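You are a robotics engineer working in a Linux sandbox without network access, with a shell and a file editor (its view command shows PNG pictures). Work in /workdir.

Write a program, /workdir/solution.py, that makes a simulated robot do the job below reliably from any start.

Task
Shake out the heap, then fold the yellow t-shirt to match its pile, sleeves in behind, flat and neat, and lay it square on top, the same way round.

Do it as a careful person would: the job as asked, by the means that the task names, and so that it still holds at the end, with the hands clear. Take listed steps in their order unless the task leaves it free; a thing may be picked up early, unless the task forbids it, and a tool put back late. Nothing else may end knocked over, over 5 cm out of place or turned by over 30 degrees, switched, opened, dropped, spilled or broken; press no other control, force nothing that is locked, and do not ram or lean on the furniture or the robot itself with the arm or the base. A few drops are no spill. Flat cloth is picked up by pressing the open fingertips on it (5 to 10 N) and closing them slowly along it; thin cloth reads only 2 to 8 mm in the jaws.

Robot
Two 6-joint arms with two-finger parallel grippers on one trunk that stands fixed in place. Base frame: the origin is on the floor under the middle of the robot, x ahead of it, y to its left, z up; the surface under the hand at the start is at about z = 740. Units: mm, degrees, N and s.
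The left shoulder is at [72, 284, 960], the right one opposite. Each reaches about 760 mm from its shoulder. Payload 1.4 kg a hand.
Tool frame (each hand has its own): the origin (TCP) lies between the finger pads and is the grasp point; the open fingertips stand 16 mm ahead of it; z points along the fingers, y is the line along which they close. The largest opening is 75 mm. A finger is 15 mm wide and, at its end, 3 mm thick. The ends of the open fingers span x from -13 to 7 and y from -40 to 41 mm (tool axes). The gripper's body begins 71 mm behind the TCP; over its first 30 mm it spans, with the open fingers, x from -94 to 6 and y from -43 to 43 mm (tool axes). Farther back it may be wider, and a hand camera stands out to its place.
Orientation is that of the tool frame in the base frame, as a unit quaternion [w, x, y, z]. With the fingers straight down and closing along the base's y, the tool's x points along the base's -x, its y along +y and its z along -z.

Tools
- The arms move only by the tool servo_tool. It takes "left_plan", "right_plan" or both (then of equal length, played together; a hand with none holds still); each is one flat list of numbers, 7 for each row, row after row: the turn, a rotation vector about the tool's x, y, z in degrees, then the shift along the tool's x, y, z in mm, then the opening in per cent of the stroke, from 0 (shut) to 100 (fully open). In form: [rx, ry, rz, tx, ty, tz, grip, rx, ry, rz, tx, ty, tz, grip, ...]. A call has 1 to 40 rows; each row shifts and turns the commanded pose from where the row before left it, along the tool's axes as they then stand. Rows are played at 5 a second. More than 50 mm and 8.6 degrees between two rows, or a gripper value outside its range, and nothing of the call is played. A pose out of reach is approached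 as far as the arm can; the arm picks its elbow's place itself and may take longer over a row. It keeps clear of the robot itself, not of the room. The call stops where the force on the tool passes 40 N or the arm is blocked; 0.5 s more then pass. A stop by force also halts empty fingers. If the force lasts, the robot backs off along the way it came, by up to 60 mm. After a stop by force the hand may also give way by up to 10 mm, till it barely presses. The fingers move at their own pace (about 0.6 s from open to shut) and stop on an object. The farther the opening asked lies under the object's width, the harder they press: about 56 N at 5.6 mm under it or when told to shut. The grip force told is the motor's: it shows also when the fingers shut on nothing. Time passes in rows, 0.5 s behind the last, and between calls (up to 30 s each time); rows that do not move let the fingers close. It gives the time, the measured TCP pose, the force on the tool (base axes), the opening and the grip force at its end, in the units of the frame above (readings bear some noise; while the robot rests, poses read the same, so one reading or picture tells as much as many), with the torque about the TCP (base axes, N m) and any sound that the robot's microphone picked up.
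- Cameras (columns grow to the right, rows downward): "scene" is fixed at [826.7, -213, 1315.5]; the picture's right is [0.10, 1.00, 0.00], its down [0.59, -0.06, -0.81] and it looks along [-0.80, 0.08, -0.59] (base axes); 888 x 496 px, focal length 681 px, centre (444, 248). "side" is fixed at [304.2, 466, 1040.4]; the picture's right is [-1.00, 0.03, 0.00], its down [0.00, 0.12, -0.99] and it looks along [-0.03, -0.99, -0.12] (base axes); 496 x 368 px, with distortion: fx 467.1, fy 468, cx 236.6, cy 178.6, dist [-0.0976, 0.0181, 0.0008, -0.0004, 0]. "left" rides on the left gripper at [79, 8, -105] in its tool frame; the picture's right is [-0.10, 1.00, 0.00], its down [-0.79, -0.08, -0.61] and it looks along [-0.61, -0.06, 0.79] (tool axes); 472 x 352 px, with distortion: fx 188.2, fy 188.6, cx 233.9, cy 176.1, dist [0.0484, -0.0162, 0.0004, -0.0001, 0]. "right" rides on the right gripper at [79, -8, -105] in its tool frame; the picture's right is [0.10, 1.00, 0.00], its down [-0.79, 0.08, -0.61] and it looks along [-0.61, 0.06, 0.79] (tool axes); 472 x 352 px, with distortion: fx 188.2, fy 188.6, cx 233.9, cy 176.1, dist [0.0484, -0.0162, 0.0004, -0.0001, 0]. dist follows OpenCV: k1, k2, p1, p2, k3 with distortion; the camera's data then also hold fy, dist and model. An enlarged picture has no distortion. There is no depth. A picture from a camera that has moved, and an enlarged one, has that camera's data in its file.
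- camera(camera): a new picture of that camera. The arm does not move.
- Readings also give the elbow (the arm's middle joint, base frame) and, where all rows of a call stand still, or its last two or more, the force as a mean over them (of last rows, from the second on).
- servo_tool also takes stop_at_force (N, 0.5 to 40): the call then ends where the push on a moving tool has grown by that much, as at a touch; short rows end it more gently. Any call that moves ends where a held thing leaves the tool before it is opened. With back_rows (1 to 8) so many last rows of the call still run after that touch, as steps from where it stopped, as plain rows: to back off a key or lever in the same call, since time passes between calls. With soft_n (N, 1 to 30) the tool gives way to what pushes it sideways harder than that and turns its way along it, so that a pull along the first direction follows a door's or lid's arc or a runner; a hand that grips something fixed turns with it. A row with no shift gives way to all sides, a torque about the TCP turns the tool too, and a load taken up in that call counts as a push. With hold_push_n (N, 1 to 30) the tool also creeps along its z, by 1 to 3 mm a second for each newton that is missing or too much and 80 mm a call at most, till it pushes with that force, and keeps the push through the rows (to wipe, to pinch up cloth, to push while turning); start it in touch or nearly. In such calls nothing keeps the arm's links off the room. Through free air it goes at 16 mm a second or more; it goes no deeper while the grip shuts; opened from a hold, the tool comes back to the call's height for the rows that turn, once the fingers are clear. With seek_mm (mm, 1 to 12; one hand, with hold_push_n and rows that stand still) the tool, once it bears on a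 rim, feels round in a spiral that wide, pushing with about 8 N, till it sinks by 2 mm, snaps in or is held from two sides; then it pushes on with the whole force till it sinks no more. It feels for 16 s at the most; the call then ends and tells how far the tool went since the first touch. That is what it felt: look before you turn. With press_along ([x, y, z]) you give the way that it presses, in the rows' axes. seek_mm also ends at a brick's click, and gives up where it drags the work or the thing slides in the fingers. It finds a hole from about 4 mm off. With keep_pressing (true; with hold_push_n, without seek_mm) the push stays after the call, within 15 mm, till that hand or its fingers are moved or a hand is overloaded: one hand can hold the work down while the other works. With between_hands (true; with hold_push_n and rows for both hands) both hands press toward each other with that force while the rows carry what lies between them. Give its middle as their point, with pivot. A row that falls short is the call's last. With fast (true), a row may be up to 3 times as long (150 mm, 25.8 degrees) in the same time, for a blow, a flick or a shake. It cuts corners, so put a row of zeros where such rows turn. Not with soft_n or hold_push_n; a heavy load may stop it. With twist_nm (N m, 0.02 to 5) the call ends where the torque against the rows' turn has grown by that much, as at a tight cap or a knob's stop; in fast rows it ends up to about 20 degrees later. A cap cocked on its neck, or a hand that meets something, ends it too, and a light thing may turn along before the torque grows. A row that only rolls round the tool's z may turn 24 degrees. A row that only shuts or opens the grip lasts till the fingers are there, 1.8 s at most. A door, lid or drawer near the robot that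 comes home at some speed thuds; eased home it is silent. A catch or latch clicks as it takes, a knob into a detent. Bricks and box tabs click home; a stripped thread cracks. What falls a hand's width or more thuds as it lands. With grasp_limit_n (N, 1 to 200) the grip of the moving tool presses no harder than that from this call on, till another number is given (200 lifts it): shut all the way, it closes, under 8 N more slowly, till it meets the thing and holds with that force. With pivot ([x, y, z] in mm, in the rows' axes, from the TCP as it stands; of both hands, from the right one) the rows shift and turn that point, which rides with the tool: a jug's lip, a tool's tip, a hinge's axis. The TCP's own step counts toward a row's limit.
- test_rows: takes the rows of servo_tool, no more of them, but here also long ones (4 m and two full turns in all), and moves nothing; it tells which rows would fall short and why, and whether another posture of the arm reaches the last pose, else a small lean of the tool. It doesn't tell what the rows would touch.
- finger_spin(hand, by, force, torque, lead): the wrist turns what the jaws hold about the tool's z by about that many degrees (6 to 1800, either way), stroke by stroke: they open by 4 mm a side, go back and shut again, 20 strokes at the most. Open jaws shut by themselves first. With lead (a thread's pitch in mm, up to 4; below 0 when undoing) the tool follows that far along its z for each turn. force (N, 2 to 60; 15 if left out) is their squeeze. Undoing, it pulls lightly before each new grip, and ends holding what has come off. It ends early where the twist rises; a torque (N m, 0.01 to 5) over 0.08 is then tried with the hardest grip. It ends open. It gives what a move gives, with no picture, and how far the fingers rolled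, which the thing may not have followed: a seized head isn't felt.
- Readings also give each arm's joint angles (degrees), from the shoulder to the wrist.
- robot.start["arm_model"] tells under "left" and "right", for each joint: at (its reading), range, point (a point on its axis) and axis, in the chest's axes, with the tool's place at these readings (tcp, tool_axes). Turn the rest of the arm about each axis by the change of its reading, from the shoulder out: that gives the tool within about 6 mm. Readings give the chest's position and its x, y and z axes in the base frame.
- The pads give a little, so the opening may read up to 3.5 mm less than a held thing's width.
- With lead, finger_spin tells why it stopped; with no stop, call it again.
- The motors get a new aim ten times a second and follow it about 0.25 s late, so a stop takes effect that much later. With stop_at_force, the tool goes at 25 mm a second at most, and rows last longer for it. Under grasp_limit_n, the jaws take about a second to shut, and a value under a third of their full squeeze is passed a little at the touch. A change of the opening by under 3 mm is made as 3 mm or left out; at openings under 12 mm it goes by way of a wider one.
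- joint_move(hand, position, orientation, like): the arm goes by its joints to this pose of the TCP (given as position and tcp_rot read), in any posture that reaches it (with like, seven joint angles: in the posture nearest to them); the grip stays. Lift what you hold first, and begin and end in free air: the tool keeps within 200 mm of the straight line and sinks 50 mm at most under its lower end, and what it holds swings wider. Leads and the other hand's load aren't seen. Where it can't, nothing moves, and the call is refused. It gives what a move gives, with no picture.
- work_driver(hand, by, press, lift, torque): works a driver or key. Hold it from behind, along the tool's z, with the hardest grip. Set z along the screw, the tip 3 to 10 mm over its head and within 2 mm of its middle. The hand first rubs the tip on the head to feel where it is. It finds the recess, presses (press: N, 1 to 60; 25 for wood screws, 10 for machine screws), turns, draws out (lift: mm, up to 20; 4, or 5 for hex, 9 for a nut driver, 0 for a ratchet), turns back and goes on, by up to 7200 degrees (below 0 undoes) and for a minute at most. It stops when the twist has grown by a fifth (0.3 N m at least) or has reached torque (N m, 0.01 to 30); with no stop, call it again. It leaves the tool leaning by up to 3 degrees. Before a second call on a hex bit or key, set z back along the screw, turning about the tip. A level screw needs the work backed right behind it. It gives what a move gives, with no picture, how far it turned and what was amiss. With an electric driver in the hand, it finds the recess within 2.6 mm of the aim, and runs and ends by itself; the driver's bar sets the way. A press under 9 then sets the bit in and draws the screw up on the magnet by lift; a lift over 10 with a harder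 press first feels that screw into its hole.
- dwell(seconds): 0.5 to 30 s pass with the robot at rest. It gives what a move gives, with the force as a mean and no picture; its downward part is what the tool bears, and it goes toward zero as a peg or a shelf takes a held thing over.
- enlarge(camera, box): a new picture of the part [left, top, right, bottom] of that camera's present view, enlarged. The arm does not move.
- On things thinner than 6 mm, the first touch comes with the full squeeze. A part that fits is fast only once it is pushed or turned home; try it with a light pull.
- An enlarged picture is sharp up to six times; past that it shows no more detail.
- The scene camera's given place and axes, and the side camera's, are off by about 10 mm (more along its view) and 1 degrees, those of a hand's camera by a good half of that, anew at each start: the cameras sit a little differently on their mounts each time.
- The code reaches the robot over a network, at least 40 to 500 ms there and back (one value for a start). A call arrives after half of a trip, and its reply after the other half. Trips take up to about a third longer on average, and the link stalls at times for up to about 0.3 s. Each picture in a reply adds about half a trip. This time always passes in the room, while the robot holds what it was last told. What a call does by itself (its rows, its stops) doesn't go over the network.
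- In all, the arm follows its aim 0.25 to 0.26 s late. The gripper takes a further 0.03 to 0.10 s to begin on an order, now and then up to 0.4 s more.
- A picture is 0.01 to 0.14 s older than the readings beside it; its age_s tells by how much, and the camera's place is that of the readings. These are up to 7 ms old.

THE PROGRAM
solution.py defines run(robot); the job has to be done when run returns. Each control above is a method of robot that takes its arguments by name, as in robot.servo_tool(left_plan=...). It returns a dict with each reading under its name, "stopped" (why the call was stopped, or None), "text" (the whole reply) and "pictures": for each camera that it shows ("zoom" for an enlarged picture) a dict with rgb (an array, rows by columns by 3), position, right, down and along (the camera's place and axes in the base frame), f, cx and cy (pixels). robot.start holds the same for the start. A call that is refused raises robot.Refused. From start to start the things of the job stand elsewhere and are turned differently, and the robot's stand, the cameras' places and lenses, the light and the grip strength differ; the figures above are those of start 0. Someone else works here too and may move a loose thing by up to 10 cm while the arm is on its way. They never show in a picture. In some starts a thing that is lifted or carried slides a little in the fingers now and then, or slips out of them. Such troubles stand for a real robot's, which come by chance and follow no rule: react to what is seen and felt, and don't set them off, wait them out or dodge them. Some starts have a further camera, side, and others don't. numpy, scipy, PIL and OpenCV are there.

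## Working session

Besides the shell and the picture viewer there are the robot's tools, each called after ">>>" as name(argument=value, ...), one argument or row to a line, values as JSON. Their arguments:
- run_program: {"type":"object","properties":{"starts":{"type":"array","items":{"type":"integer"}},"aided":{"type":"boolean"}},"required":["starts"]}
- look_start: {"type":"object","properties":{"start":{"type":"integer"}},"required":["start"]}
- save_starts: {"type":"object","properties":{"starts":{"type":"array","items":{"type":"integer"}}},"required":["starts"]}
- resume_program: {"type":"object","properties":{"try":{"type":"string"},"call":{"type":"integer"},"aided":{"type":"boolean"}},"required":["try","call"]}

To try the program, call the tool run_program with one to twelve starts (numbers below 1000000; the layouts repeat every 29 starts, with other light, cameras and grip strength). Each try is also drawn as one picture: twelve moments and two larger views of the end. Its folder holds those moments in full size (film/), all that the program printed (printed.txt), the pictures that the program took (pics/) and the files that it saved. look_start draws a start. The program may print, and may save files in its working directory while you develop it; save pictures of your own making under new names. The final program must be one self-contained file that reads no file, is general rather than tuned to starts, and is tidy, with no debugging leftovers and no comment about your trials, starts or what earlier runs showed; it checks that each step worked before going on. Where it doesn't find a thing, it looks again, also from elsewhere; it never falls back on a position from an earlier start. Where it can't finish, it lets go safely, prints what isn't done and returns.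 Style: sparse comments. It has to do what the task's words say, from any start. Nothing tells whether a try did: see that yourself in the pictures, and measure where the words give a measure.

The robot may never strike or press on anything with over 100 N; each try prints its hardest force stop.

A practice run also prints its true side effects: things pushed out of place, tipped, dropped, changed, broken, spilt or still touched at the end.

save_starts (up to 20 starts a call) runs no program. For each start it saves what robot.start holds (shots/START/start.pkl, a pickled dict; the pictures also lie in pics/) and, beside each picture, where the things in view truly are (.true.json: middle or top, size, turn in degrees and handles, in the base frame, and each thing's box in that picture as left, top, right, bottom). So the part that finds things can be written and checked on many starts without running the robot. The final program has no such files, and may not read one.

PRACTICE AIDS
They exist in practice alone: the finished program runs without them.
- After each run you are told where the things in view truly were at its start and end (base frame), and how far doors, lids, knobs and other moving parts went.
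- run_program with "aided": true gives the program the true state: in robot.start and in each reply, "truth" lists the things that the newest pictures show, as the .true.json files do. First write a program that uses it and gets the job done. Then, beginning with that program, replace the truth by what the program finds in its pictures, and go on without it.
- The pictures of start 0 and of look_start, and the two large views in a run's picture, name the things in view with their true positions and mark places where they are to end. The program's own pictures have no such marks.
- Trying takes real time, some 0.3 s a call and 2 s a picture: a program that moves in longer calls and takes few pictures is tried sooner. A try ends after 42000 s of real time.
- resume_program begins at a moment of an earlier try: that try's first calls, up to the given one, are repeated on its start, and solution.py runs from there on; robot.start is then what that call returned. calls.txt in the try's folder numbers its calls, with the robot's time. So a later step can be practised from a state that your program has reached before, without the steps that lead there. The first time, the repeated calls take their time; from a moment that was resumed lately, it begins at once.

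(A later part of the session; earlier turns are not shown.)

View /workdir/v/a.jpg

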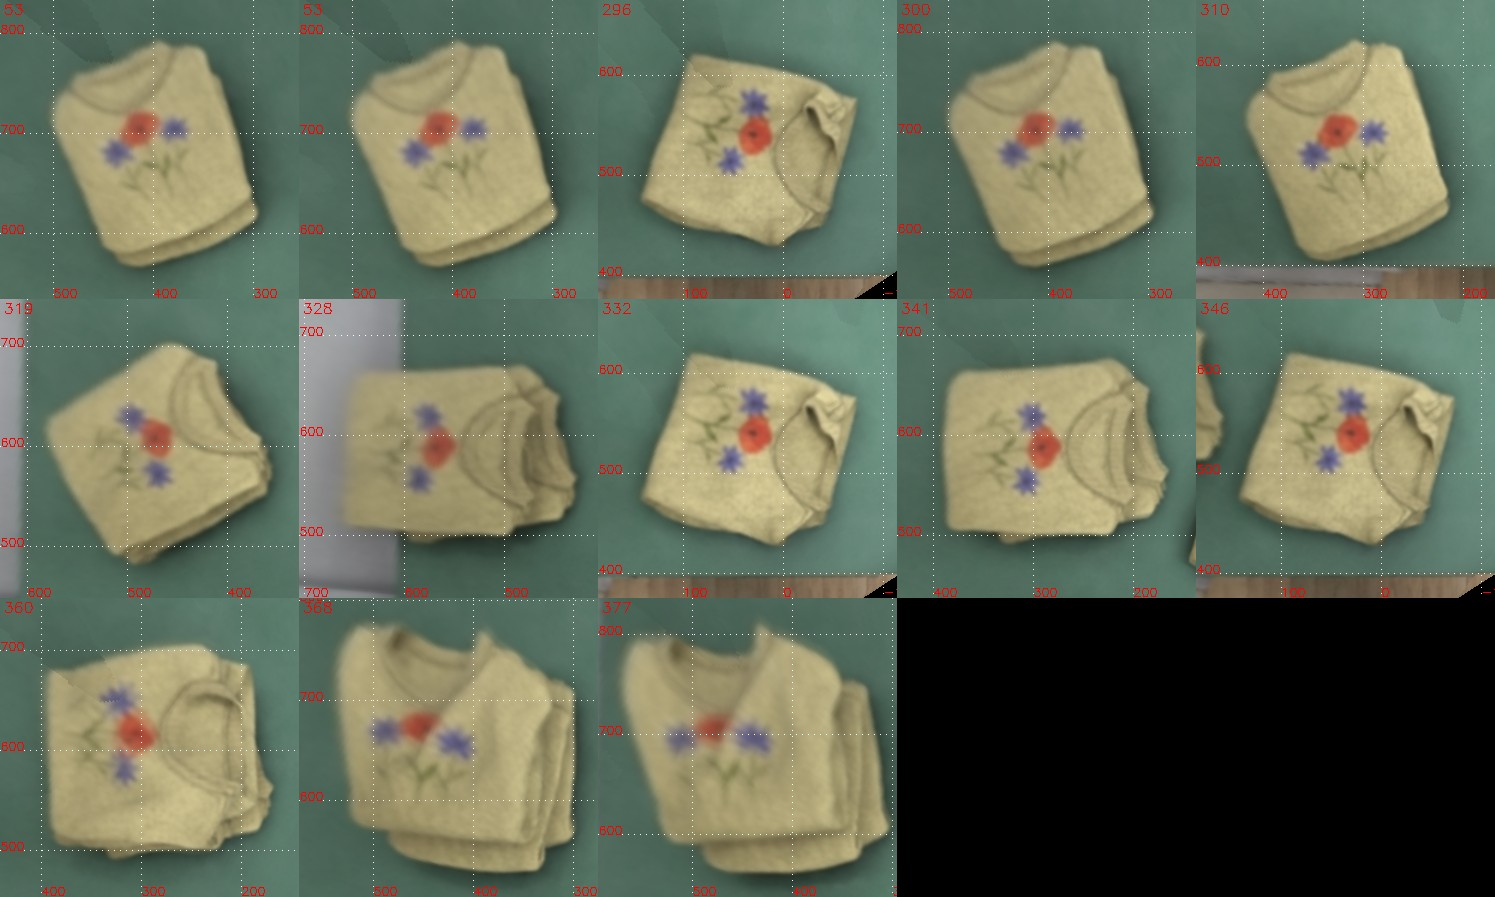

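```bash
cd /workdir/dev && wc -l p_*.py && cat p_job.py
```

```text
  293 p_geo.py
  314 p_hands.py
  514 p_job.py
  222 p_rig.py
  296 p_see.py
 1639 total


# ---------------------------------------------------------------- pushing a stack

GYRATION = 77.0
BALANCE = np.array([-10, 8, 0, -8])


def as_complex(xy):
    return xy[0] + 1j * xy[1]


def as_point(z):
    return np.stack([np.real(z), np.imag(z)], -1)


def pushed(middle, collar, size, side, lever, travel):
    """A stack pushed on one side, lever mm left of where it balances: its middle and collar, and the finger's place and way (all complex)."""
    turn = -travel * lever / GYRATION ** 2
    facing = collar * 1j ** side
    middle = middle + travel * np.sinc(turn / 2 / np.pi) * facing * np.exp(1j * (turn / 2 - lever / 370))
    facing = facing * np.exp(1j * turn)
    finger = 1j * (lever * (1 - travel / 700) + BALANCE[side]) - size[1 - side % 2] / 2 - 8 * (side % 2)
    return middle, collar * np.exp(1j * turn), middle + facing * finger, facing


def best_push(pile, goal, mm, degrees, margin):
    """What it costs to bring the pile near goal by at most two pushes, and the first of them; None if it is near enough."""
    pushes = np.array(list(itertools.product(range(4), range(-54, 55, 9), range(30, 230, 15)))).T

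    def miss(middle, collar):
        return (abs(middle - as_complex(goal.middle)) / mm) ** 2 + (np.angle(collar / as_complex(goal.collar), deg=True) / degrees) ** 2

    def outcomes(*place):
        cost = 0.7 + (pushes[2] / 250) ** 2
        for share in (0, 0.5, 1):
            middle, collar, finger, facing = pushed(*place, pile.size, *pushes[:2], share * pushes[2])
            out = finger - as_complex(BASE["right"])
            askew = abs(np.angle(facing / out, deg=True)) > np.interp(abs(out), [560, 700], [100, 45])
            cost = cost + 1e4 * (askew | (abs(out) > 718) | (share * sample(margin, as_point(middle)) < share * 58))
        return middle, collar, cost

    now = as_complex(pile.middle), as_complex(pile.collar)
    middle, collar, cost = outcomes(*now)
    allowed = np.nonzero(cost < 1e4)[0]
    *later, more = outcomes(middle[allowed, None], collar[allowed, None])
    totals = cost[allowed] + np.minimum(miss(middle, collar)[allowed], (more + miss(*later)).min(1))
    return min([(miss(*now), None), *zip(totals, pushes.T[allowed])], key=lambda plan: plan[0])


# ---------------------------------------------------------------- the job

WIDTH, OVER, PLUMP = 164.0, 17.0, (16.0, -4.0)


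class Job(Hands):
    home, stacked, chance = None, False, np.random.default_rng(0)

    def spot(self, along, inset):
        return self.along * along + self.into * (self.edge + inset)

    def learn_bench(self):
        views = self.calibrate()
        self.note("views", "cal", views)
        top, raised = TopView(views), TopView(views, 30)
        surface = pieces(grown(grown(top.surely_table, -4), 4))[0]
        self.front = front_edge(surface)
        self.into, self.along, self.edge = self.front[:2], left_of(self.front[:2]), self.front[2]
        self.margin = -distances(inside(cv2.convexHull(outline(surface).astype(np.float32))[:, 0]))
        found = [m for m in pieces(raised.cloth, 9000) if (raised.yellow & m).sum() > 0.7 * m.sum()]
        if len(found) < 2:
            raise Failed("the heap and the pile were not both found")
        pile = max(found, key=lambda m: Box(m, self.into).fill + (raised.blue & m).sum() * 1e-3)
        heap = next(m for m in found if m is not pile)
        self.mask, self.middle = heap, GRID[heap].mean(0)
        clutter = ~top.table & (top.quality > 0.2) & (GRID @ self.into > self.edge + 50) & (GRID @ self.along < self.middle @ self.along)
        self.clutter = grown(grown(clutter & ~grown(heap, 45), -6), 6)
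        self.find_pile(GRID[pile].mean(0), None)
        self.home = self.pile

    def find(self, xy, height, collar, other):
        """Measures a folded stack near xy, looking again from elsewhere if it is not well in view."""
        for aside in (0, 0, 90, -180):
            xy = xy + aside * self.along
            try:
                views = self.inspect(xy)
                self.note("views", "find", views)
                box = measure(views, xy, height, collar, other)
            except Failed:
                continue
            self.note("box", box)
            cut_off = len(box.hidden) > 200
            if np.linalg.norm(box.middle - xy) < 70 and min(box.size) > 135 and not cut_off:
                return box
            xy = box.middle + 30 * unit(box.hidden.mean(0) - box.middle) if cut_off else box.middle
        raise Failed("the folded shirts are not to be seen")

    def find_pack(self, xy, collar):
        return self.find(xy, 22, collar, self.pile.mask)

    def map_shirt(self):
        top = TopView(self.views, 4)
        found = pieces(top.cloth & ~grown(self.clutter, 10) & ~grown(self.pile.mask, 14), 9000)
        if found:
            self.mask = min(found, key=lambda m: np.linalg.norm(GRID[m] - self.middle, axis=1).min())
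            self.middle, self.print_up = GRID[self.mask].mean(0), (top.red & self.mask).sum() > 40
            self.cloth = GRID[self.mask & (GRID @ self.into > self.edge + 6)]
        return bool(found)

    def look_at_shirt(self, xy=None):
        self.middle = self.middle if xy is None else xy
        for xy in (self.middle, self.spot(60, 150), self.spot(250, 200)):
            self.views = self.survey(xy)
            self.note("views", "shirt", self.views)
            if self.map_shirt():
                if self.mask.sum() * CELL ** 2 > 55000:
                    align(self.views, self.mask)
                    self.map_shirt()
                self.note("checkpoint")
                return
        raise Failed("the shirt is not to be seen")

    def release(self):
        """Puts down what the hands hold and clears them."""
        held = [h for h in BASE if self.grip[h] < 5 and self.holding(h) and self.target(h)[0][2] > TABLE + 170]
        with suppress(Failed):
            if held:
                self.put_down(held)
        with suppress(Failed):
            self.go(**{h: [(None, None, 60, 2)] for h in BASE})
        for clear in (lambda: self.rise(*BASE), self.clear_left, lambda: self.park("right"), self.clear_left):
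            with suppress(Failed):
                clear()

    def put_down(self, hands):
        self.take_line()
        for free in set(BASE) - set(hands):
            self.park(free)
            self.apart = 0
        rows = [self.line(self.spot(along, 140), height, self.into) for along, height in ((230, 470), (40, 170), (-30, 40))]
        self.go(speed=40, **{h: self.both(rows)[h] for h in hands})

    def attempt(self, step, *arguments):
        """Runs a step, and tells whether it went through; after a failure the hands are clear."""
        try:
            step(*arguments)
            return True
        except Failed as failure:
            self.note("FAILED", failure)
            self.release()
            return False

    # -- the pile

    def find_pile(self, xy, collar):
        self.pile = self.find(xy, self.level + 14 * self.stacked, collar if self.stacked else None, self.mask & (not self.stacked))

    def draw_pile(self, goal, within):
        for _ in range(3):
            if np.linalg.norm(self.pile.middle - goal) < within:
                return
            self.attempt(self.draw, self.pile.middle, goal)
            self.find_pile(goal, self.pile.collar)

    def push_pile(self, goal, mm, degrees):
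        for _ in range(6):
            push = best_push(self.pile, goal, mm, degrees, self.margin)[1]
            if push is None:
                return
            place = as_complex(self.pile.middle), as_complex(self.pile.collar)
            middle, collar, finger, facing = (as_point(z) for z in pushed(*place, self.home.size, *push[:2], np.linspace(0, push[2], 8)))
            self.note("push", push, uv(middle[-1]), 45 - heading(collar[-1]))
            self.attempt(self.shunt, list(zip(finger, facing)), 26 if self.stacked else 13)
            self.find_pile(middle[self.reached], collar[round(0.75 * self.reached)])

    def put_pile_back(self):
        """Pushes the pile home; where it has no room to turn on the way, it is drawn back first."""
        def effort(way):
            drawing = way.any() * (2 + np.linalg.norm(way) / 200 + abs(way @ self.pile.across) / 90)
            return drawing + best_push(self.pile.moved(self.pile.middle + way, 0), self.home, 22, 14, self.margin)[0]

        ways = [-a * self.along - b * self.into for a in (0, 45, 70, 95, 120) for b in (0, 45, 90)]
        for _ in range(3):
            self.note("checkpoint")
            way = min((way for way in ways if not way.any() or (self.pile.middle + way) @ self.into > self.edge + 80), key=effort)
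            self.note("way", uv(way), effort(way), effort(0 * way))
            self.draw_pile(self.pile.middle + way + 25 * unit(way), 55)
            self.push_pile(self.home, 22, 14)
        if np.linalg.norm(self.pile.middle - self.home.middle) > 45 or abs(self.pile.turn_to(self.home)) > 27:
            raise Failed("the pile is not back in its place")

    def make_room(self):
        """Pushes the pile along the table, as far as it can be fetched from, if it stands where the shirt has to lie."""
        for shift in np.arange(350 - (GRID[self.pile.mask] @ self.along).min(), 35, -10):
            goal = self.pile.middle + shift * self.along
            if np.linalg.norm(goal - BASE["right"][:2]) < 730 and sample(self.margin, goal[None])[0] > 72:
                return self.push_pile(self.pile.moved(goal, 0), 26, 40)

    # -- shaking out

    def first_free(self, inset, width, room):
        """How far along the table a line across it keeps that much room to the other things."""
        for along in range(-140, 100, 10):
            if not sample(self.clutter, np.linspace(self.spot(along - room, inset), self.spot(along - room, inset + width), 40)).any():
                return along
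        raise Failed("there is no room for the shirt")

    def lane(self):
        """The way of the held edge as the shirt is drawn out: between the pile and the other things, and within reach."""
        wide = np.interp(self.apart, [300, 380], [0, 1])
        along, inset, angle, length = -95 + 25 * wide, 190 - np.clip(self.edge - 340, 10, 65) * wide, 14 - 11 * wide, HEM[1] - 68 * wide
        limit, across = (GRID[self.pile.mask] @ self.along).min() + 15, toward(heading(self.into) - angle)
        first = max(self.first_free(inset - 150, 380, 94), min(along, limit - length - 25))
        for along, depth, spare in itertools.product(np.arange(first, 90, 15), [inset, inset + 18, *np.arange(inset - 20, 120, -20)], (65, 25)):
            end, back = self.spot(along, depth), left_of(across)
            run = np.clip(limit - along, length + 25, length + spare)
            steps = (run, length + 50), (run - 12, length - 50), (length * 0.6, length * 0.42), (50, 28), (0, 6), (-10, 60)
            rows = [self.line(end + back * short, height, across) for short, height in steps]
            if all(lean_for("left", *row["left"][:2], self.front) is not None for row in rows[:-1]) and self.possible(**self.both(rows)):
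                self.note("lane", uv(end), run, self.apart)
                self.middle = end + back * length / 2
                return rows[:-1]
        raise Failed("there is no room to lay the shirt out")

    def lift(self, over, height):
        """Raises what both hands hold; a left hand that stands under the right arm first draws back."""
        self.take_line()
        left, right = (self.target(h)[0] for h in BASE)
        self.apart, shift = max(self.apart, 190), np.r_[(over - (left + right)[:2] / 2) * 0.3, 140]
        low, halfway = (self.line(over - shift[:2], z, unit(self.into + unit((right - left)[:2]))) for z in (70, 280))
        straight = {"left": (left + shift, None, None), "right": (right + shift, None, None)}
        ways = [self.both([first, halfway, self.line(over, height, self.into)]) for first in (straight, low)]
        self.go(speed=55, **max(ways, key=lambda way: min(22, self.room(**way))))

    def shake_and_lay(self, step):
        """Lifts what both hands hold, stretches and shakes it, and draws it out over the table, away from the pile."""
        over = self.spot(230, np.clip(555 - self.edge, 145, 200))
        self.lift(over, HEM[1] + 40)
        self.stretch(over, HEM[1] + 40, self.into, step)
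        self.note("hung", *BASE)
        if not self.holding(*BASE):
            raise Failed("the shirt slipped out of the fingers")
        self.go(speed=140, turn=20, **self.both([self.line(over, HEM[1] + z, self.into) for z in (120, 25, 120, 25, 50)]))
        rows = self.lane()
        self.go(speed=25, **self.both(rows[:1]))
        self.go(speed=42, **self.both(rows[1:]))
        self.note("laid", *BASE)

    def leave_shirt(self):
        across = unit((self.position("right") - self.position("left"))[:2])
        self.let_go(left=np.interp(self.apart, [310, 380], [-0.9, 0]) * unit(left_of(across) + 0.5 * across), right=-0.9 * left_of(across))
        self.clear_left()

    def take_ends(self, way, depth=23, forward=0.0):
        left, right = extreme(self.cloth, -way - forward * self.into, depth), extreme(self.cloth, way, depth)
        self.pinch(left=Grip(left, toward(radial("left", left) + 90), 0, 25), right=Grip(right, way, 0, 45, -40))

    def change_hands(self):
        """Swings the right hand's end of the laid shirt round the left hand's; then each hand takes what the other held."""
        pivot = self.spot(-30, 50)
        radius = min(self.apart - 25, (GRID[self.pile.mask] @ self.along).min() - 25)
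        arc = [at(pivot + radius * toward(heading(self.along) - angle), height) for angle, height in ((72, 60), (50, 110), (28, 90), (12, 40), (4, 8))]
        path = [(p, (10, 0, self.target("right")[1][2]), None) for p in arc]
        self.go(speed=30, left=[(at(pivot, 8), self.upright("left", pivot, self.closing("left")), None)], right=path[:1])
        self.let_go(left=-0.5 * self.into)
        self.clear_left()
        self.go(speed=35, right=path[1:])
        self.let_go(right=-0.5 * self.into)
        self.look_at_shirt(self.spot(140, 150))
        self.take_ends(-self.along, 34, 0.35)

    def open_heap(self, way, turn):
        """Shakes the shirt out by its two ends along way; with turn, once more with the ends in the other hands."""
        self.take_ends(way)
        self.shake_and_lay(50)
        if turn:
            self.change_hands()
            self.shake_and_lay(50)
        self.let_go(left=np.zeros(2), right=-0.4 * self.along)
        self.clear_left()

    def print_faces(self, way):
        red = np.vstack([v.on_plane(np.argwhere((classes(v)[..., 2] > 0.5) & v.clear)[:, ::-1], 25) for v in self.views]) - self.middle
        red = red[np.linalg.norm(red, axis=1) < 120]
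        return len(red) > 15 and np.median(red @ way) > 0

    def take_corners(self, down):
        """Takes the two corners at the end that down points to."""
        far = -left_of(down)
        end = self.cloth[self.cloth @ down > (self.cloth @ down).max() - 130]
        near = from_rim(self.mask, from_rim(self.mask, extreme(end, down - far, 60), -far, 31), down, 17)
        self.pinch(left=Grip(near, down - 0.2 * far), right=Grip(extreme(end, down + far, 28), down + 0.35 * far, 11, 25, -20))

    def take_tips(self):
        """Takes the likeliest pair of tips that the hands reach; a little chance keeps a poor choice from repeating."""
        pairs = sorted(tip_pairs(self.mask, self.along), key=lambda pair: pair[0] + 0.8 * self.chance.random())
        for (_, tips), slant in itertools.product(pairs[:2 if self.middle @ self.into > self.edge + 170 else 4], (1.0, 0.5)):
            left, right = sorted(tips, key=lambda tip: tip @ (self.into - slant * self.along))
            first, second = cap(self.cloth, left, 46), cap(self.cloth, right, 36)
            turn = np.clip(1.3 * wrap(heading(right - left) - heading(self.into)), -45, 80)
            with suppress(OutOfReach):
                return self.pinch(left=Grip(first, left - first, 0, 90), right=Grip(second, right - second, 11, 60, turn))
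        raise OutOfReach("no two tips of the shirt are within reach")

    def lay_again(self, shape):
        """Lifts a heap by its two ends, an open shirt by the end that hung lowest, and a tangled one by two of its tips."""
        hem_first = shape.down @ self.along > 0.8 and shape.misfit(POINTS[:, 1] > 230) < 5
        neck_first = shape.down @ self.along < -0.8 and shape.error < 10 and shape.share > 0.8
        try:
            if shape.share < 0.3:
                return self.open_heap(unit(self.into - self.along), not self.print_faces(-self.along))
            if neck_first and self.print_up:
                return self.open_heap(shape.across, True)
            if hem_first or neck_first:
                self.take_corners(shape.down if hem_first else self.along)
            else:
                self.take_tips()
        except OutOfReach:
            way = self.spot(150, 120) - self.middle
            return self.slide(self.middle, self.middle + unit(way) * np.clip(np.linalg.norm(way), 50, 150), heading(way) + 90, 0)
        self.shake_and_lay(20)
        self.leave_shirt()

    def flatten(self):
        """Lays the shirt out until it lies flat on its face, with its neck toward the pile."""
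        for tries in range(24):
            self.look_at_shirt()
            shape = fit_shirt(self.mask, heading(self.along))
            sleeves = min(self.half_width(shape, sign, 60, 170) for sign in (1, -1))
            self.note("fit", shape.misfit(PART != "sleeve"), sleeves, shape.misfit(POINTS[:, 1] > 230), shape.share, self.print_up, uv(shape.neck), uv(shape.down * 100), shape.error)
            flat = shape.misfit(PART != "sleeve") < 6.5 + tries / 8 and shape.share > 0.88 and sleeves > 165
            if flat and not self.print_up and shape.down @ self.along < -0.8:
                return shape
            self.attempt(self.lay_again, shape)
        raise Failed("the shirt could not be laid out flat")

    # -- folding

    def half_width(self, shape, sign, top, bottom):
        """How far the cloth reaches out on one side, between two levels below the neck."""
        across, down = (shape.local(GRID[self.mask]) * [sign, 1]).T
        return np.percentile([across[abs(down - level) < 5].max(initial=0) for level in range(top, bottom, 10)], 70)

    def fold_edge(self, shape, sign, xy, normal, line, arch, rise):
        """Takes the edge at xy and turns it over a line that far from the shirt's middle."""
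        self.note("edge", uv(xy), shape.local(xy), line)
        across, down = shape.local(self.pinch(right=Grip(xy, normal, 11, 35, -35))["right"]) * [sign, 1]
        self.note("held at", across, down)
        self.turn_over(sign * shape.across, shape.place((sign * (2 * line - across), down - rise)) + self.shift["right"], arch)

    def drag(self, shape, way, turn, lead):
        """Slides the shirt by a point ahead of its middle and so far to one side that it also turns; gives its new place."""
        self.note("drag", uv(way), turn)
        before, length = self.middle, np.linalg.norm(way)
        per_mm = np.degrees(length / (135 ** 2 + lead ** 2))
        lever = np.clip(turn / per_mm, -90, 90) * abs(unit(way) @ shape.across)
        start = before + unit(way) * lead - left_of(unit(way)) * lever
        spin = rot(UP, lever * per_mm)[:2, :2]
        self.attempt(self.slide, start, before + way + spin @ (start - before), heading(shape.down), lever * per_mm)
        self.look_at_shirt(before + way)
        return Shape(self.middle + spin @ (shape.neck - before), spin @ shape.down)

    def bring_to_front(self, shape, side):
        """Draws the shirt to the table's front edge, where both hands reach it; side is the one that still lies open."""
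        limit = (GRID[self.pile.mask] @ self.along).min()
        least = self.first_free(20, 200, 30) + HEM[1] / 2
        goal = self.spot(np.clip(limit - 225, least, max(least + 45, 115)), 108)
        for _ in range(2):
            way = goal - shape.place((0, HEM[1] / 2))
            if np.linalg.norm(way) > 30:
                shape = refit(self.drag(shape, way, 0.75 * wrap(heading(-self.along) - heading(shape.down) - 3), 70), self.mask, [side])
        return shape

    def fold_side(self, shape, sign, line, first):
        """Turns one side in: first the corner of the hem, then the sleeve, which takes the rest along."""
        corners = 0
        for _ in range(6):
            outward, local = sign * shape.across, shape.local(GRID[self.mask]) * [sign, 1]
            sleeve, skirt = (local[:, 0] > 135) & (local[:, 1] < 215), (local[:, 0] > 112) & (local[:, 1] > 320)
            overhang = self.edge + 14 - (GRID[self.mask][sleeve | skirt] @ self.into).min(initial=1e4)
            self.note("side", sign, sleeve.sum(), skirt.sum(), overhang, [self.half_width(shape, sign, a, a + 60) for a in (50, 140, 230, 320)], uv(shape.neck), uv(shape.down * 100))
            if overhang > 0:
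                shape = refit(self.drag(shape, (overhang + 18) * self.into, 0, 80), self.mask, [sign, -sign] if first else [sign])
                continue
            if skirt.sum() >= 40 and corners < 3:
                corner = extreme(GRID[self.mask][local[:, 1] > 280], outward + 0.8 * shape.down, 28)
                self.attempt(self.fold_edge, shape, sign, corner, unit(outward + 0.25 * shape.down), WIDTH / 2 - 1 - 7 * corners, 1.0, 18)
                corners += 1
            elif sleeve.sum() >= 60:
                normal = unit(outward - 0.17 * shape.down)
                self.attempt(self.fold_edge, shape, sign, extreme(GRID[self.mask][sleeve], normal, 28), normal, line, 0.8, 8)
            else:
                return shape
            self.look_at_shirt()
            shape = refit(shape, self.mask, [-sign]) if first else shape
        raise Failed("a side of the shirt would not stay folded")

    def fold_in_half(self, strip):
        """Takes the strip by its shoulders and turns the collar end over onto the hem end."""
        down, far = -strip.collar, strip.across * np.sign(strip.across @ self.into)
        levels = self.cloth @ down
        top, hem = np.percentile(levels, [0.2, 99])
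        shoulders, skirt = (np.percentile(self.cloth[abs(levels - level) < 20] @ far, [2, 98]) for level in (top + 60, hem - 60))
        left, right = (from_rim(self.mask, down * (top + 60) + far * side, -down, 13) for side in shoulders + [20, -15])
        held = self.pinch(left=Grip(left + 8 * down, -down, 0, 30, 30), right=Grip(right, -down, 18, 30, 30))
        pull = down * np.clip((self.spot(max(-5, self.first_free(20, 200, 30) + 80), 100) @ down - hem), -100, 0)
        aside = dict(zip(BASE, (skirt - shoulders).mean() + np.array([-2, 8])))
        goals = {h: xy + self.shift[h] + pull + down * (top + hem + OVER - 2 * xy @ down) + far * aside[h] for h, xy in held.items()}
        self.note("half", hem - top, shoulders, skirt, uv(pull), *[(round(xy @ down - top), round(xy @ far)) for xy in held.values()])
        self.turn_over_with_both(down, pull, goals)

    def fold_sides(self, shape):
        far = np.sign(shape.across @ self.into)
        shape = self.bring_to_front(self.fold_side(shape, -far, WIDTH / 2, True), far)
        shape = self.fold_side(shape, far, np.clip(WIDTH - self.half_width(shape, -far, 60, 200), 73, 91), False)
        self.note("box", Box(self.mask, -shape.down))
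        return shape

    def matches(self, pack):
        """Whether the folded shirt is square, as large as those on the pile, and shows its print in the middle."""
        centred = len(pack.red) > 80 and np.linalg.norm(pack.red.mean(0) - pack.middle) < 23
        self.note("pack", pack.fill, pack.size - self.home.size - PLUMP, len(pack.red), uv(pack.red.mean(0) - pack.middle))
        return centred and pack.fill > 0.9 and np.abs(pack.size - self.home.size - PLUMP).max() < 25

    def fold(self):
        """Folds the shirt, and begins anew while it does not match the pile."""
        for rounds_left in (3, 2, 1, 0):
            shape = self.flatten()
            with suppress(Failed):
                shape = self.fold_sides(shape)
                strip = Box(self.mask, shape.down)
                if rounds_left and (strip.fill < 0.92 or abs(strip.size - self.home.size - PLUMP)[0] > 27):
                    continue
                pack = self.halve(shape)
                if self.matches(pack) or not rounds_left:
                    return pack
        raise Failed("the shirt could not be folded")

    def halve(self, shape):
        for _ in range(3):
            strip = Box(self.mask, -shape.down)
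            self.attempt(self.fold_in_half, strip)
            self.look_at_shirt(strip.middle - 90 * strip.collar)
            if Box(self.mask, strip.collar).size[1] < HEM[1] - 60:
                return self.find_pack(self.middle, -strip.collar)
        raise Failed("the shirt could not be folded in half")

    # -- stacking

    def draw_onto(self, pack, pile):
        """Takes the folded shirt by the ends of its fold and draws it up over the pile's collar edge, low so that it stays shut."""
        self.mask, self.cloth = pack.mask, GRID[pack.mask]
        pack = pack.moved(pack.place(0, max(0, 192 - pack.size[1]) / 2), 0)
        near = pack.across * np.sign(pack.across @ -self.into)
        out = {"left": near, "right": -near}
        held = self.pinch(**{h: Grip(extreme(self.cloth, out[h] - pack.collar, 30) - 4 * out[h], 0.15 * out[h] - pack.collar, 10, 20) for h in BASE})
        local = {h: np.array([pack.across, pack.collar]) @ (held[h] + 5 * out[h] - pack.middle) for h in BASE}
        self.note("held at", local["left"], local["right"])
        rows, travel = [], np.linalg.norm(pile.middle - pack.middle)
        for short, height in ((travel - 12, 10), (215, 53), (160, 74), (110, 88), (60, 92), (24, 66), (4, 32), (-5, 14)):
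            box = pack.between(pile, min(1.0, (travel - short) / (travel - 100)))
            box.middle = box.middle + (short - (box.middle - pile.middle) @ pile.collar) * pile.collar
            rows.append(self.pair({h: at(box.place(*local[h]) + self.shift[h], self.level + height) for h in BASE}, pack.turn_to(box)))
        self.go(speed=13, **self.both(rows))
        self.stacked, self.level = True, self.level + 32
        self.note("laid", *BASE)
        self.let_go(**{h: unit(0.4 * out[h] - pile.collar) for h in BASE})
        self.clear_left()

    def beside(self, pack):
        xy = pack.middle - 240 * pack.collar
        xy += self.into * max(0, self.edge + 100 - xy @ self.into)
        return xy + self.along * (240 - (pack.middle - xy) @ pack.collar)

    def stack(self, pack):
        """Both hands are needed to move the folded shirt, so the pile is brought to where both reach."""
        before = self.pile
        self.find_pile(before.middle, before.collar)
        if np.linalg.norm(self.pile.middle - before.middle) > 30:
            self.home = self.home.moved(self.home.middle + self.pile.middle - before.middle, before.turn_to(self.pile))
        self.draw_pile(self.spot(self.beside(pack) @ self.along + 45, 105), 45)
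        self.push_pile(pack.moved(self.beside(pack) + 100 * (self.along + self.into), 0), 130, 12)
        for _ in range(3):
            pack = self.find_pack(pack.middle, pack.collar)
            self.draw_pile(self.beside(pack), 28)
            self.note("checkpoint")
            pack = self.find_pack(pack.middle, pack.collar)
            if max(pack.size) < 250 and np.linalg.norm(pack.middle - self.pile.middle) > 150:
                self.attempt(self.draw_onto, pack, self.pile)
            self.find_pile(self.pile.middle, self.pile.collar)
            if self.stacked:
                break
        if not self.stacked or (self.pile.size - self.home.size - PLUMP).max() > 35:
            raise Failed("the folded shirt does not lie square on its pile")

    def fold_and_stack(self):
        self.learn_bench()
        self.make_room()
        self.stack(self.fold())

    def work(self):
        for step in (self.fold_and_stack, self.put_pile_back):
            try:
                step()
            except Exception as failure:
                self.note("GAVE UP", failure)
                print("Not done:", failure)
                self.release()
            if self.home is None:
                return


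def run(robot):
    Job(robot).work()
```

```bash
cd /workdir/dev && cat p_hands.py
```

```text
# ---------------------------------------------------------------- handling cloth

def tool_axes(closing, tilt=(0.0, 0.0)):
    """Fingers down and closing along a heading, then tilted by a horizontal vector of degrees."""
    return turned(np.r_[-left_of(tilt), 0]) @ rot(UP, closing - 90) @ rot(Y, 180)


SPAN, FLIP = 425.0, 25.0
Grip = namedtuple("Grip", "xy normal scoop tolerance turn", defaults=(0, 30.0, 0.0))
Bite = namedtuple("Bite", "p R opening shift scoop")


class Hands(Rig):
    shift, level = {}, 40.0

    def level_poses(self, hand, p, closings):
        """Poses at p with both fingertips level, for each closing heading and tilt, and how awkward each one is."""
        closing, tilt = (a.ravel() for a in np.meshgrid(closings, np.arange(-64, 65, 4.0), indexing="ij"))
        R = rot(UP, closing - 90) @ rot(Y, 180 - tilt)
        p = p + np.outer(7.5 * np.abs(np.sin(np.radians(tilt))), UP)
        roll = inverse(hand, p, R)[0][5]
        good = reachable(hand, p, R, self.front) & (slack(hand, p - 20 * UP, R) > 3) & (slack(hand, p + 50 * UP, R) > 3) & (abs(roll) < 104)
        cost = (tilt / 35) ** 2 + (roll / 200) ** 2 + (np.maximum(BEAM + 70 - (p + R @ BULK[0])[:, 0], 0) / 30) ** 2
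        return p, R, closing, roll, np.where(good, cost, np.inf)

    def pinch_poses(self, hand, grip):
        """Level poses that close along the grip's normal or near it and leave room to turn."""
        xy = grip.xy + self.front[:2] * max(0, self.front[2] + 18 - grip.xy @ self.front[:2])
        p, R, closing, roll, cost = self.level_poses(hand, at(xy), heading(grip.normal) + np.arange(0, 360, 7.5))
        return p, R, cost + (wrap(closing - heading(grip.normal), 180) / grip.tolerance) ** 2 + (np.maximum(abs(roll - grip.turn) - 105, 0) / 30) ** 2

    def poses_like(self, hand, wanted, first, last):
        """Poses at last whose stance also reaches first, and how far each one is from the wanted axes."""
        stances = np.mgrid[-32:73:8, -48:49:8, -104:105:13].reshape(3, -1)
        before, R = (axes_of(hand, p, stances) for p in (first, last))
        parts = last + BULK @ np.swapaxes(R, 1, 2)
        grazing = (sample(grown(self.clutter, 35), parts[..., :2]) > 0) & (parts[..., 2] < TABLE + 120)
        good = reachable(hand, first, before, self.front) & reachable(hand, last, R, self.front) & ~grazing.any(1)
        return np.tile(last, (len(R), 1)), R, np.where(good, np.sum((before - wanted) ** 2 * [1, 3, 1], axis=(1, 2)), np.inf)

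    def choose_poses(self, options, wish=20):
        """Of each hand's poses, the least awkward ones that keep the arms off the beam and apart, if they can by as much as wished."""
        def rated(hand, cost, p, R):
            return cost + (max(0, 14 - beam_gap(skeleton(hand, p, R))) / 9) ** 2, skeleton(hand, p + 62 * UP, R), (p, R)

        ranked = [[rated(h, cost[k], p[k], R[k]) for k in np.argsort(cost)[:200] if np.isfinite(cost[k])] for h, (p, R, cost) in options.items()]
        best, least = None, np.inf
        for option in sorted(itertools.product(*ranked), key=lambda poses: sum(pose[0] for pose in poses)):
            costs, arms, poses = zip(*option)
            if sum(costs) >= least:
                break
            room = clearance(arms) if len(arms) > 1 else np.inf
            cost = sum(costs) + (max(0, wish - room) / 16) ** 2
            if room > 20 and cost < least:
                best, least = dict(zip(options, poses)), cost
        if best is None:
            raise OutOfReach("the cloth lies out of reach")
        return best

    def bite(self, p, R, normal, scoop, deeper):
        """How to close on the cloth. The inner fingertip stays and pins it; in a scoop the outer one starts on the table beyond its edge."""
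        way = R[:2, 1] * np.sign(R[:2, 1] @ normal + 1e-6)
        plain = Bite(p - np.r_[normal * deeper, 0], R, 26.0, -way * 11 * min(1.0, 2 * way @ normal), False)
        if not scoop:
            return plain
        rims = [min(54, to_rim(grown(self.mask, 4), p[:2], side * way)) for side in (1, -1)]
        if sum(rims) <= 60:
            return Bite(p + np.r_[way * (rims[0] - rims[1]) / 2 - normal * deeper, 0], R, sum(rims) + 10, np.zeros(2), True)
        way, rim = (way, rims[0]) if rims[0] <= rims[1] + 25 * way @ normal else (-way, rims[1])
        if rim > 33:
            return plain
        outer, inner = rim + 4 - deeper, scoop + deeper
        tilted = rot(np.r_[left_of(way), 0], min(8, 13.5 - inner / 2)) @ R
        return Bite(p + np.r_[way * (outer - inner) / 2, 3], tilted, outer + inner, -way * (outer + inner - 5) / 2, True)

    def approach(self, poses, grips, above):
        paths = {}
        for h, (p, stance) in poses.items():
            now, hover = self.target(h)[0], 90 if h == "right" else max(above, 55)
            lifted, over = (np.r_[now[:2], max(now[2], p[2] + hover)], None, None), (p + hover * UP, stance, grips[h])
            paths[h] = [lifted, over if h == "right" else lifted, over, (p + above * UP, None, None)]
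        self.go(speed=75, turn=16, **paths)

    def aim(self, hand, p, height):
        """The command that brings the hovering hand over p, by its own camera and its tracking error."""
        self.shift[hand], agreement = misplacement(self.view(hand), self.mask, self.pile.mask, p[:2], height)
        self.note("aim", hand, uv(self.shift[hand]), agreement, self.lag(hand))
        if agreement < 0.6:
            raise Failed("the cloth is not where it was seen")
        return p + np.r_[self.shift[hand] - self.lag(hand)[:2], 0]

    def depth(self, hand, p, extra):
        """How far below a surface the hand is commanded so as to press on it: the arm is softer the farther it reaches."""
        return np.interp(np.linalg.norm((p - BASE[hand])[:2]), [220, 350, 700], [4, 9 + extra, 24 + extra])

    def pressing(self, hand, p, depth):
        """The command that presses at p; a stretched arm would slide outward."""
        out = (p - BASE[hand])[:2]
        return p - np.r_[unit(out) * min(19, depth * np.interp(np.linalg.norm(out), [420, 560, 700], [0.1, 0.5, 0.62])), depth]

    def press(self, points, extra=0.0):
        """Sets the fingertips down until the soft arm gives way, and tells how deep each hand is then commanded."""
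        depth = {h: self.depth(h, p, extra) for h, p in points.items()}
        paths = {h: [(p + 8 * UP, None, None), (self.pressing(h, p, depth[h]), None, None, 3)] for h, p in points.items()}
        for _ in range(4):
            self.go(speed=18, **paths)
            short = [h for h in points if self.lag(h)[2] < min(11, self.depth(h, points[h], 0) + 3) and self.force(h)[2] < 12]
            if not short:
                break
            depth.update({h: 1.2 * depth[h] + 4 for h in short})
            paths = {h: [(self.pressing(h, p, depth[h]), None, None, 2)] for h, p in points.items()}
        return depth

    def pinch(self, **grips):
        """Takes the cloth at its edge and tells which mapped points the hands hold. A hand that misses bites deeper."""
        chosen, empty = self.choose_poses({h: self.pinch_poses(h, grip) for h, grip in grips.items()}, 40), list(grips)
        for deeper in (0, 7, 12):
            self.close_on({h: self.bite(*chosen[h], unit(grips[h].normal), grips[h].scoop * (deeper < 10), deeper) for h in empty})
            if not deeper:
                untouched = dict(self.shift)
            empty = [h for h in grips if self.opening(h) < 1.5]
            if not empty:
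                held, self.shift = {h: self.position(h)[:2] - self.shift[h] for h in grips}, untouched
                return held
        raise Failed("the fingers did not catch the cloth")

    def close_on(self, bites):
        width = {h: b.opening / 0.75 for h, b in bites.items()}
        meet = {h: np.r_[b.shift, 0] for h, b in bites.items()}
        camera = min((b.R @ BULK[0])[2] for b in bites.values())
        self.approach({h: (b.p, stance_of(h, b.p, b.R)) for h, b in bites.items()}, width, np.clip(85 - camera, 34, 70))
        points = {h: self.aim(h, b.p, 8 if b.scoop else 3) for h, b in bites.items()}
        depth = self.press(points, 3)
        self.note("pressed", *points)
        lead = {h: b.scoop * abs(left_of((b.p - BASE[h])[:2]) @ unit(b.shift) / 600) ** 2 for h, b in bites.items()}
        steps = ((0.35, 0.6, 0), (0.7, 1, 2), (1, 0.8, 0), (1, 0.3, 3))
        self.go(**{h: [(self.pressing(h, p + meet[h] * (k + ahead * lead[h]), depth[h] + sink), None, width[h] * max(0, 1 - 1.2 * k))
                       for k, ahead, sink in steps] for h, p in points.items()})
        self.note("closed", *points)
        self.go(**{h: [(p + meet[h] + 12 * UP, None, 0)] for h, p in points.items()})
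        self.note("pinched", *points)

    def holding(self, *hands):
        return all(self.opening(h) > 0.6 for h in hands)

    def tilted(self, hand, p, tilt, turn=0.0):
        """The stance at p that keeps the present closing heading, turned, and tilts the fingers."""
        return stance_of(hand, p, tool_axes(self.closing(hand) + turn, tilt))

    def let_go(self, width=36, **away):
        """Opens a little and draws the fingers off, each hand its given way, and up."""
        steps = ((2, 0, 0.6), (6, 0, 1), (22, 3, 1), (32, 20, 1), (34, 70, 1))
        self.go(**{h: [(self.target(h)[0] + np.r_[way * a, b], None, width * c) for a, b, c in steps] for h, way in away.items()})

    def closing(self, hand):
        R = axes_of(hand, *self.target(hand))
        upright = turned(np.degrees(np.arccos(-R[2, 2])) * unit(np.cross(R[:, 2], -UP))) @ R
        return heading(upright[:2, 1])

    def upright(self, hand, p, closing, most=20):
        """A stance with the fingers down; the left hand leans away from the right arm when it comes near."""
        stance = stance_of(hand, p, tool_axes(closing))
        if hand == "right":
            return stance
        return 30, np.interp(p[:2] @ self.along, [-40, 100], [-25, 0]), np.clip(stance[2], -30, most)

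    def pair(self, points, turn):
        """Poses for both hands close together, leaning apart as far as they must."""
        inward = unit((points["left"] - points["right"])[:2])
        for lean in range(0, 40, 4):
            stances = {"left": np.add(self.upright("left", points["left"], self.closing("left") + turn, 100), (lean, 0, 0)),
                       "right": self.tilted("right", points["right"], inward * lean, turn)}
            poses = {h: within_reach(h, points[h], stances[h], self.front) for h in BASE}
            if clearance([skeleton(h, p, axes_of(h, p, stance)) for h, (p, stance) in poses.items()]) > 16:
                break
        return {h: (*pose, None) for h, pose in poses.items()}

    def take_line(self):
        """Notes how far apart the hands hold the cloth and how they stand to the line between them."""
        line = (self.position("right") - self.position("left"))[:2]
        self.apart = np.linalg.norm(line)
        self.twist = {h: self.closing(h) - heading(line) for h in BASE}

    def line(self, middle, height, across):
        """Both hands holding the cloth along across, which points from the left hand to the right."""
        points = {h: at(middle + side * across * self.apart / 2, height) for h, side in zip(BASE, (-1, 1))}
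        return {h: (p, self.upright(h, p, heading(across) + self.twist[h]), None) for h, p in points.items()}

    def both(self, rows):
        return {h: [row[h] for row in rows] for h in BASE}

    def stretch(self, middle, height, across, step):
        """Draws the hands apart until the cloth holds them back."""
        while self.apart < SPAN:
            self.apart = min(self.apart + step, SPAN)
            self.go(**self.both([self.line(middle, height, across)]))
            span = np.linalg.norm(self.position("left") - self.position("right"))
            self.note("stretch", self.apart, span)
            if np.linalg.norm(self.target("left")[0] - self.target("right")[0]) > span + 16 or not self.holding(*BASE):
                self.apart = span + 2
                break

    def clear_left(self):
        p = self.target("left")[0]
        self.go(speed=90, turn=18, left=[(0.5 * (p + PARKED["left"]) + 30 * UP, (25, 0, 0), None), (PARKED["left"], (10, 0, 0), 100)])

    def turn_over(self, outward, goal, arch, floor=13):
        """Carries the edge in the right hand over to goal in an arch, turning the hand as the cloth turns."""
        start = self.position("right")[:2]
        turn = np.clip(-2 * wrap(self.closing("right") - heading(outward), 180), -60, 60)
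        height = arch * np.linalg.norm(goal - start) / 2
        points = [at(start + (goal - start) * (1 - np.cos(a)) / 2, floor + max(0, height - floor + 3) * np.sin(a)) for a in np.radians([40, 70, 100, 130, 160, 180])]
        self.go(speed=35, turn=14, right=[(p, self.tilted("right", p, outward * 40 * k, turn * k), None) for p, k in zip(points, (0.1, 0.3, 0.55, 0.8, 1, 1))])
        self.note("folded", "right")
        self.let_go(right=-outward)

    def turn_over_with_both(self, down, pull, goals):
        """Lifts the edge in both hands, draws the cloth back by pull, and carries the edge over to the goals."""
        flip = rot(np.r_[left_of(down), 0], FLIP)
        ends = self.choose_poses({h: self.poses_like(h, flip @ axes_of(h, *self.target(h)), at(goals[h], 20), at(goals[h] + 62 * down, 40)) for h in BASE})
        paths = {}
        for h, (end, R) in ends.items():
            start, stance = self.position(h)[:2] + pull, self.target(h)[1]
            way, change = goals[h] - start, stance_of(h, end, R) - stance
            paths[h] = [(at(start + 16 * down - back, 62), None, None) for back in (pull, 0)]
            for a in np.radians([65, 95, 125, 150, 168, 180]):
                share = (1 - np.cos(a)) / 2
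                paths[h].append((at(start + way * share, 20 + (0.37 * way @ down - 20) * np.sin(a)), stance + change * share, None))
        self.go(speed=32, **paths)
        self.note("halved", *BASE)
        self.let_go(26, left=1.8 * down, right=1.8 * down)
        self.clear_left()

    def slide(self, start, goal, closing, turn, height=4.0, extra=3.0):
        """Presses the open fingertips on cloth and slides it over the table, turning it."""
        closings = np.arange(0, 360, 5.0)
        steps = [self.level_poses("right", at(start + (goal - start) * k, height), closings + turn * k) for k in np.linspace(0, 1, 7)]
        costs = np.array([cost.reshape(len(closings), -1) for *_, cost in steps])
        rolls = np.take_along_axis(np.array([step[3] for step in steps]).reshape(costs.shape), costs.argmin(2)[..., None], 2)[..., 0]
        totals = costs.min(2).sum(0) + (wrap(closings - closing, 180) / 15) ** 2 + np.where(np.abs(np.diff(rolls, axis=0)).max(0) > 90, np.inf, 0)
        if np.isinf(totals.min()):
            raise OutOfReach("the cloth cannot be slid that far")
        picks = totals.argmin() * costs.shape[2] + costs[:, totals.argmin()].argmin(1)
        poses = [(p[k], stance_of("right", p[k], R[k])) for (p, R, *_), k in zip(steps, picks)]
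        self.approach({"right": poses[0]}, {"right": 100}, 30)
        lag = self.lag("right") * [1, 1, 0]
        depth = self.press({"right": poses[0][0] - lag}, extra)["right"]
        self.note("pressed", "right")
        depths = depth * np.array([self.depth("right", p, extra) for p, _ in poses]) / self.depth("right", poses[0][0], extra)
        self.go(speed=22, turn=8, right=[(self.pressing("right", p, d), stance, None) for (p, stance), d in zip(poses[1:], depths[1:])])
        self.go(right=[(self.target("right")[0] + np.r_[goal - self.position("right")[:2], 0], None, None)])
        self.note("slid", "right")
        self.go(right=[(at(goal, height + 15), None, None), (at(goal, height + 90), None, None)])

    def rise(self, *hands):
        low = [h for h in hands if self.target(h)[0][2] < TABLE + 110]
        if low:
            self.go(**{h: [(at(self.target(h)[0], 150), None, None)] for h in low})

    def draw(self, start, goal):
        """Draws the pile by the flat of a finger, set short of its middle to keep the hand's body off it, and feels its height."""
        out = start - BASE["right"][:2]
        p, way = at(start - unit(out) * np.clip(np.linalg.norm(out) - 705, 32, 50), self.level), np.r_[goal - start, 0]
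        self.rise("right")
        self.go(right=[(p + 80 * UP, (58, 0, 90), 0), (p + 20 * UP, None, None)])
        self.press({"right": p}, 18)
        self.note("on pile", "right")
        end = self.position("right") + way + 6 * UP
        self.go(speed=16, right=[(self.target("right")[0] + way, None, None)])
        self.go(speed=16, right=[(self.target("right")[0] + (end - self.position("right")) * [1, 1, 0], None, None)])
        self.note("drawn", "right")
        self.go(right=[(end + 12 * UP, None, None), (end + 110 * UP, (30, 0, 45), 100)])
        self.level = end[2] - TABLE

    def shunt(self, points, most):
        """Pushes with the shut fingertips through points with the way they face, leaning sideways by most degrees, and backs off."""
        roll = np.copysign(90, np.mean([wrap(heading(facing) - radial("right", xy)) for xy, facing in points]))

        def pose(xy, facing, short, height):
            reach = np.linalg.norm(xy - BASE["right"][:2])
            side = np.interp(reach, [520, 680], [26, 3]) * np.sin(np.radians(heading(facing) - radial("right", xy)))
            return at(xy - short * facing, height), (np.interp(reach, [450, 700], [32, 58]), np.clip(side, -most, most), roll), 0

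        self.reached = 0
        self.rise("right")
        self.go(right=[pose(*points[0], 50, 130), pose(*points[0], 42, 36)])
        self.go(speed=16, right=[pose(*points[0], 38, 14), pose(*points[0], 26, 9)])
        self.note("behind", "right")
        lag = self.lag("right")
        points = [(xy - lag[:2], facing) for xy, facing in points]
        with suppress(Stopped):
            self.go(speed=14, turn=5, guard=14, right=[pose(*point, 0, 8 - 0.8 * lag[2]) for point in points])
        self.note("pushed", "right")
        self.reached = np.argmin([np.linalg.norm(xy - self.position("right")[:2]) for xy, _ in points])
        self.go(right=[pose(self.target("right")[0][:2], points[self.reached][1], *back) for back in ((30, 12), (60, 60), (80, 150))])

    def survey(self, xy, near=-190, far=170):
        """Views from above of the table around xy."""
        head, radius = radial("right", xy), np.linalg.norm(xy - BASE["right"][:2])
        radii = np.clip(np.linspace(radius + near + 30, radius + far - 110, 3 if far - near > 300 else 2), 220, 500)
        self.rise("right")
        return [self.look("right", polar("right", head, r, 1000), (0, 0, 0)) for r in radii]

    def inspect(self, xy):
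        """Two views of a small thing, from its left and from its right."""
        distance = np.linalg.norm(xy - BASE["right"][:2])
        radius, spread = np.interp(distance, [270, 460, 790], [190, 370, 540]), np.degrees(58 / distance)
        self.rise("right")
        return [self.look("right", polar("right", radial("right", xy) + side * spread, radius, 1000), (0, 0, 0)) for side in (-1, 1)]

    def note(self, *what):
        pass
```

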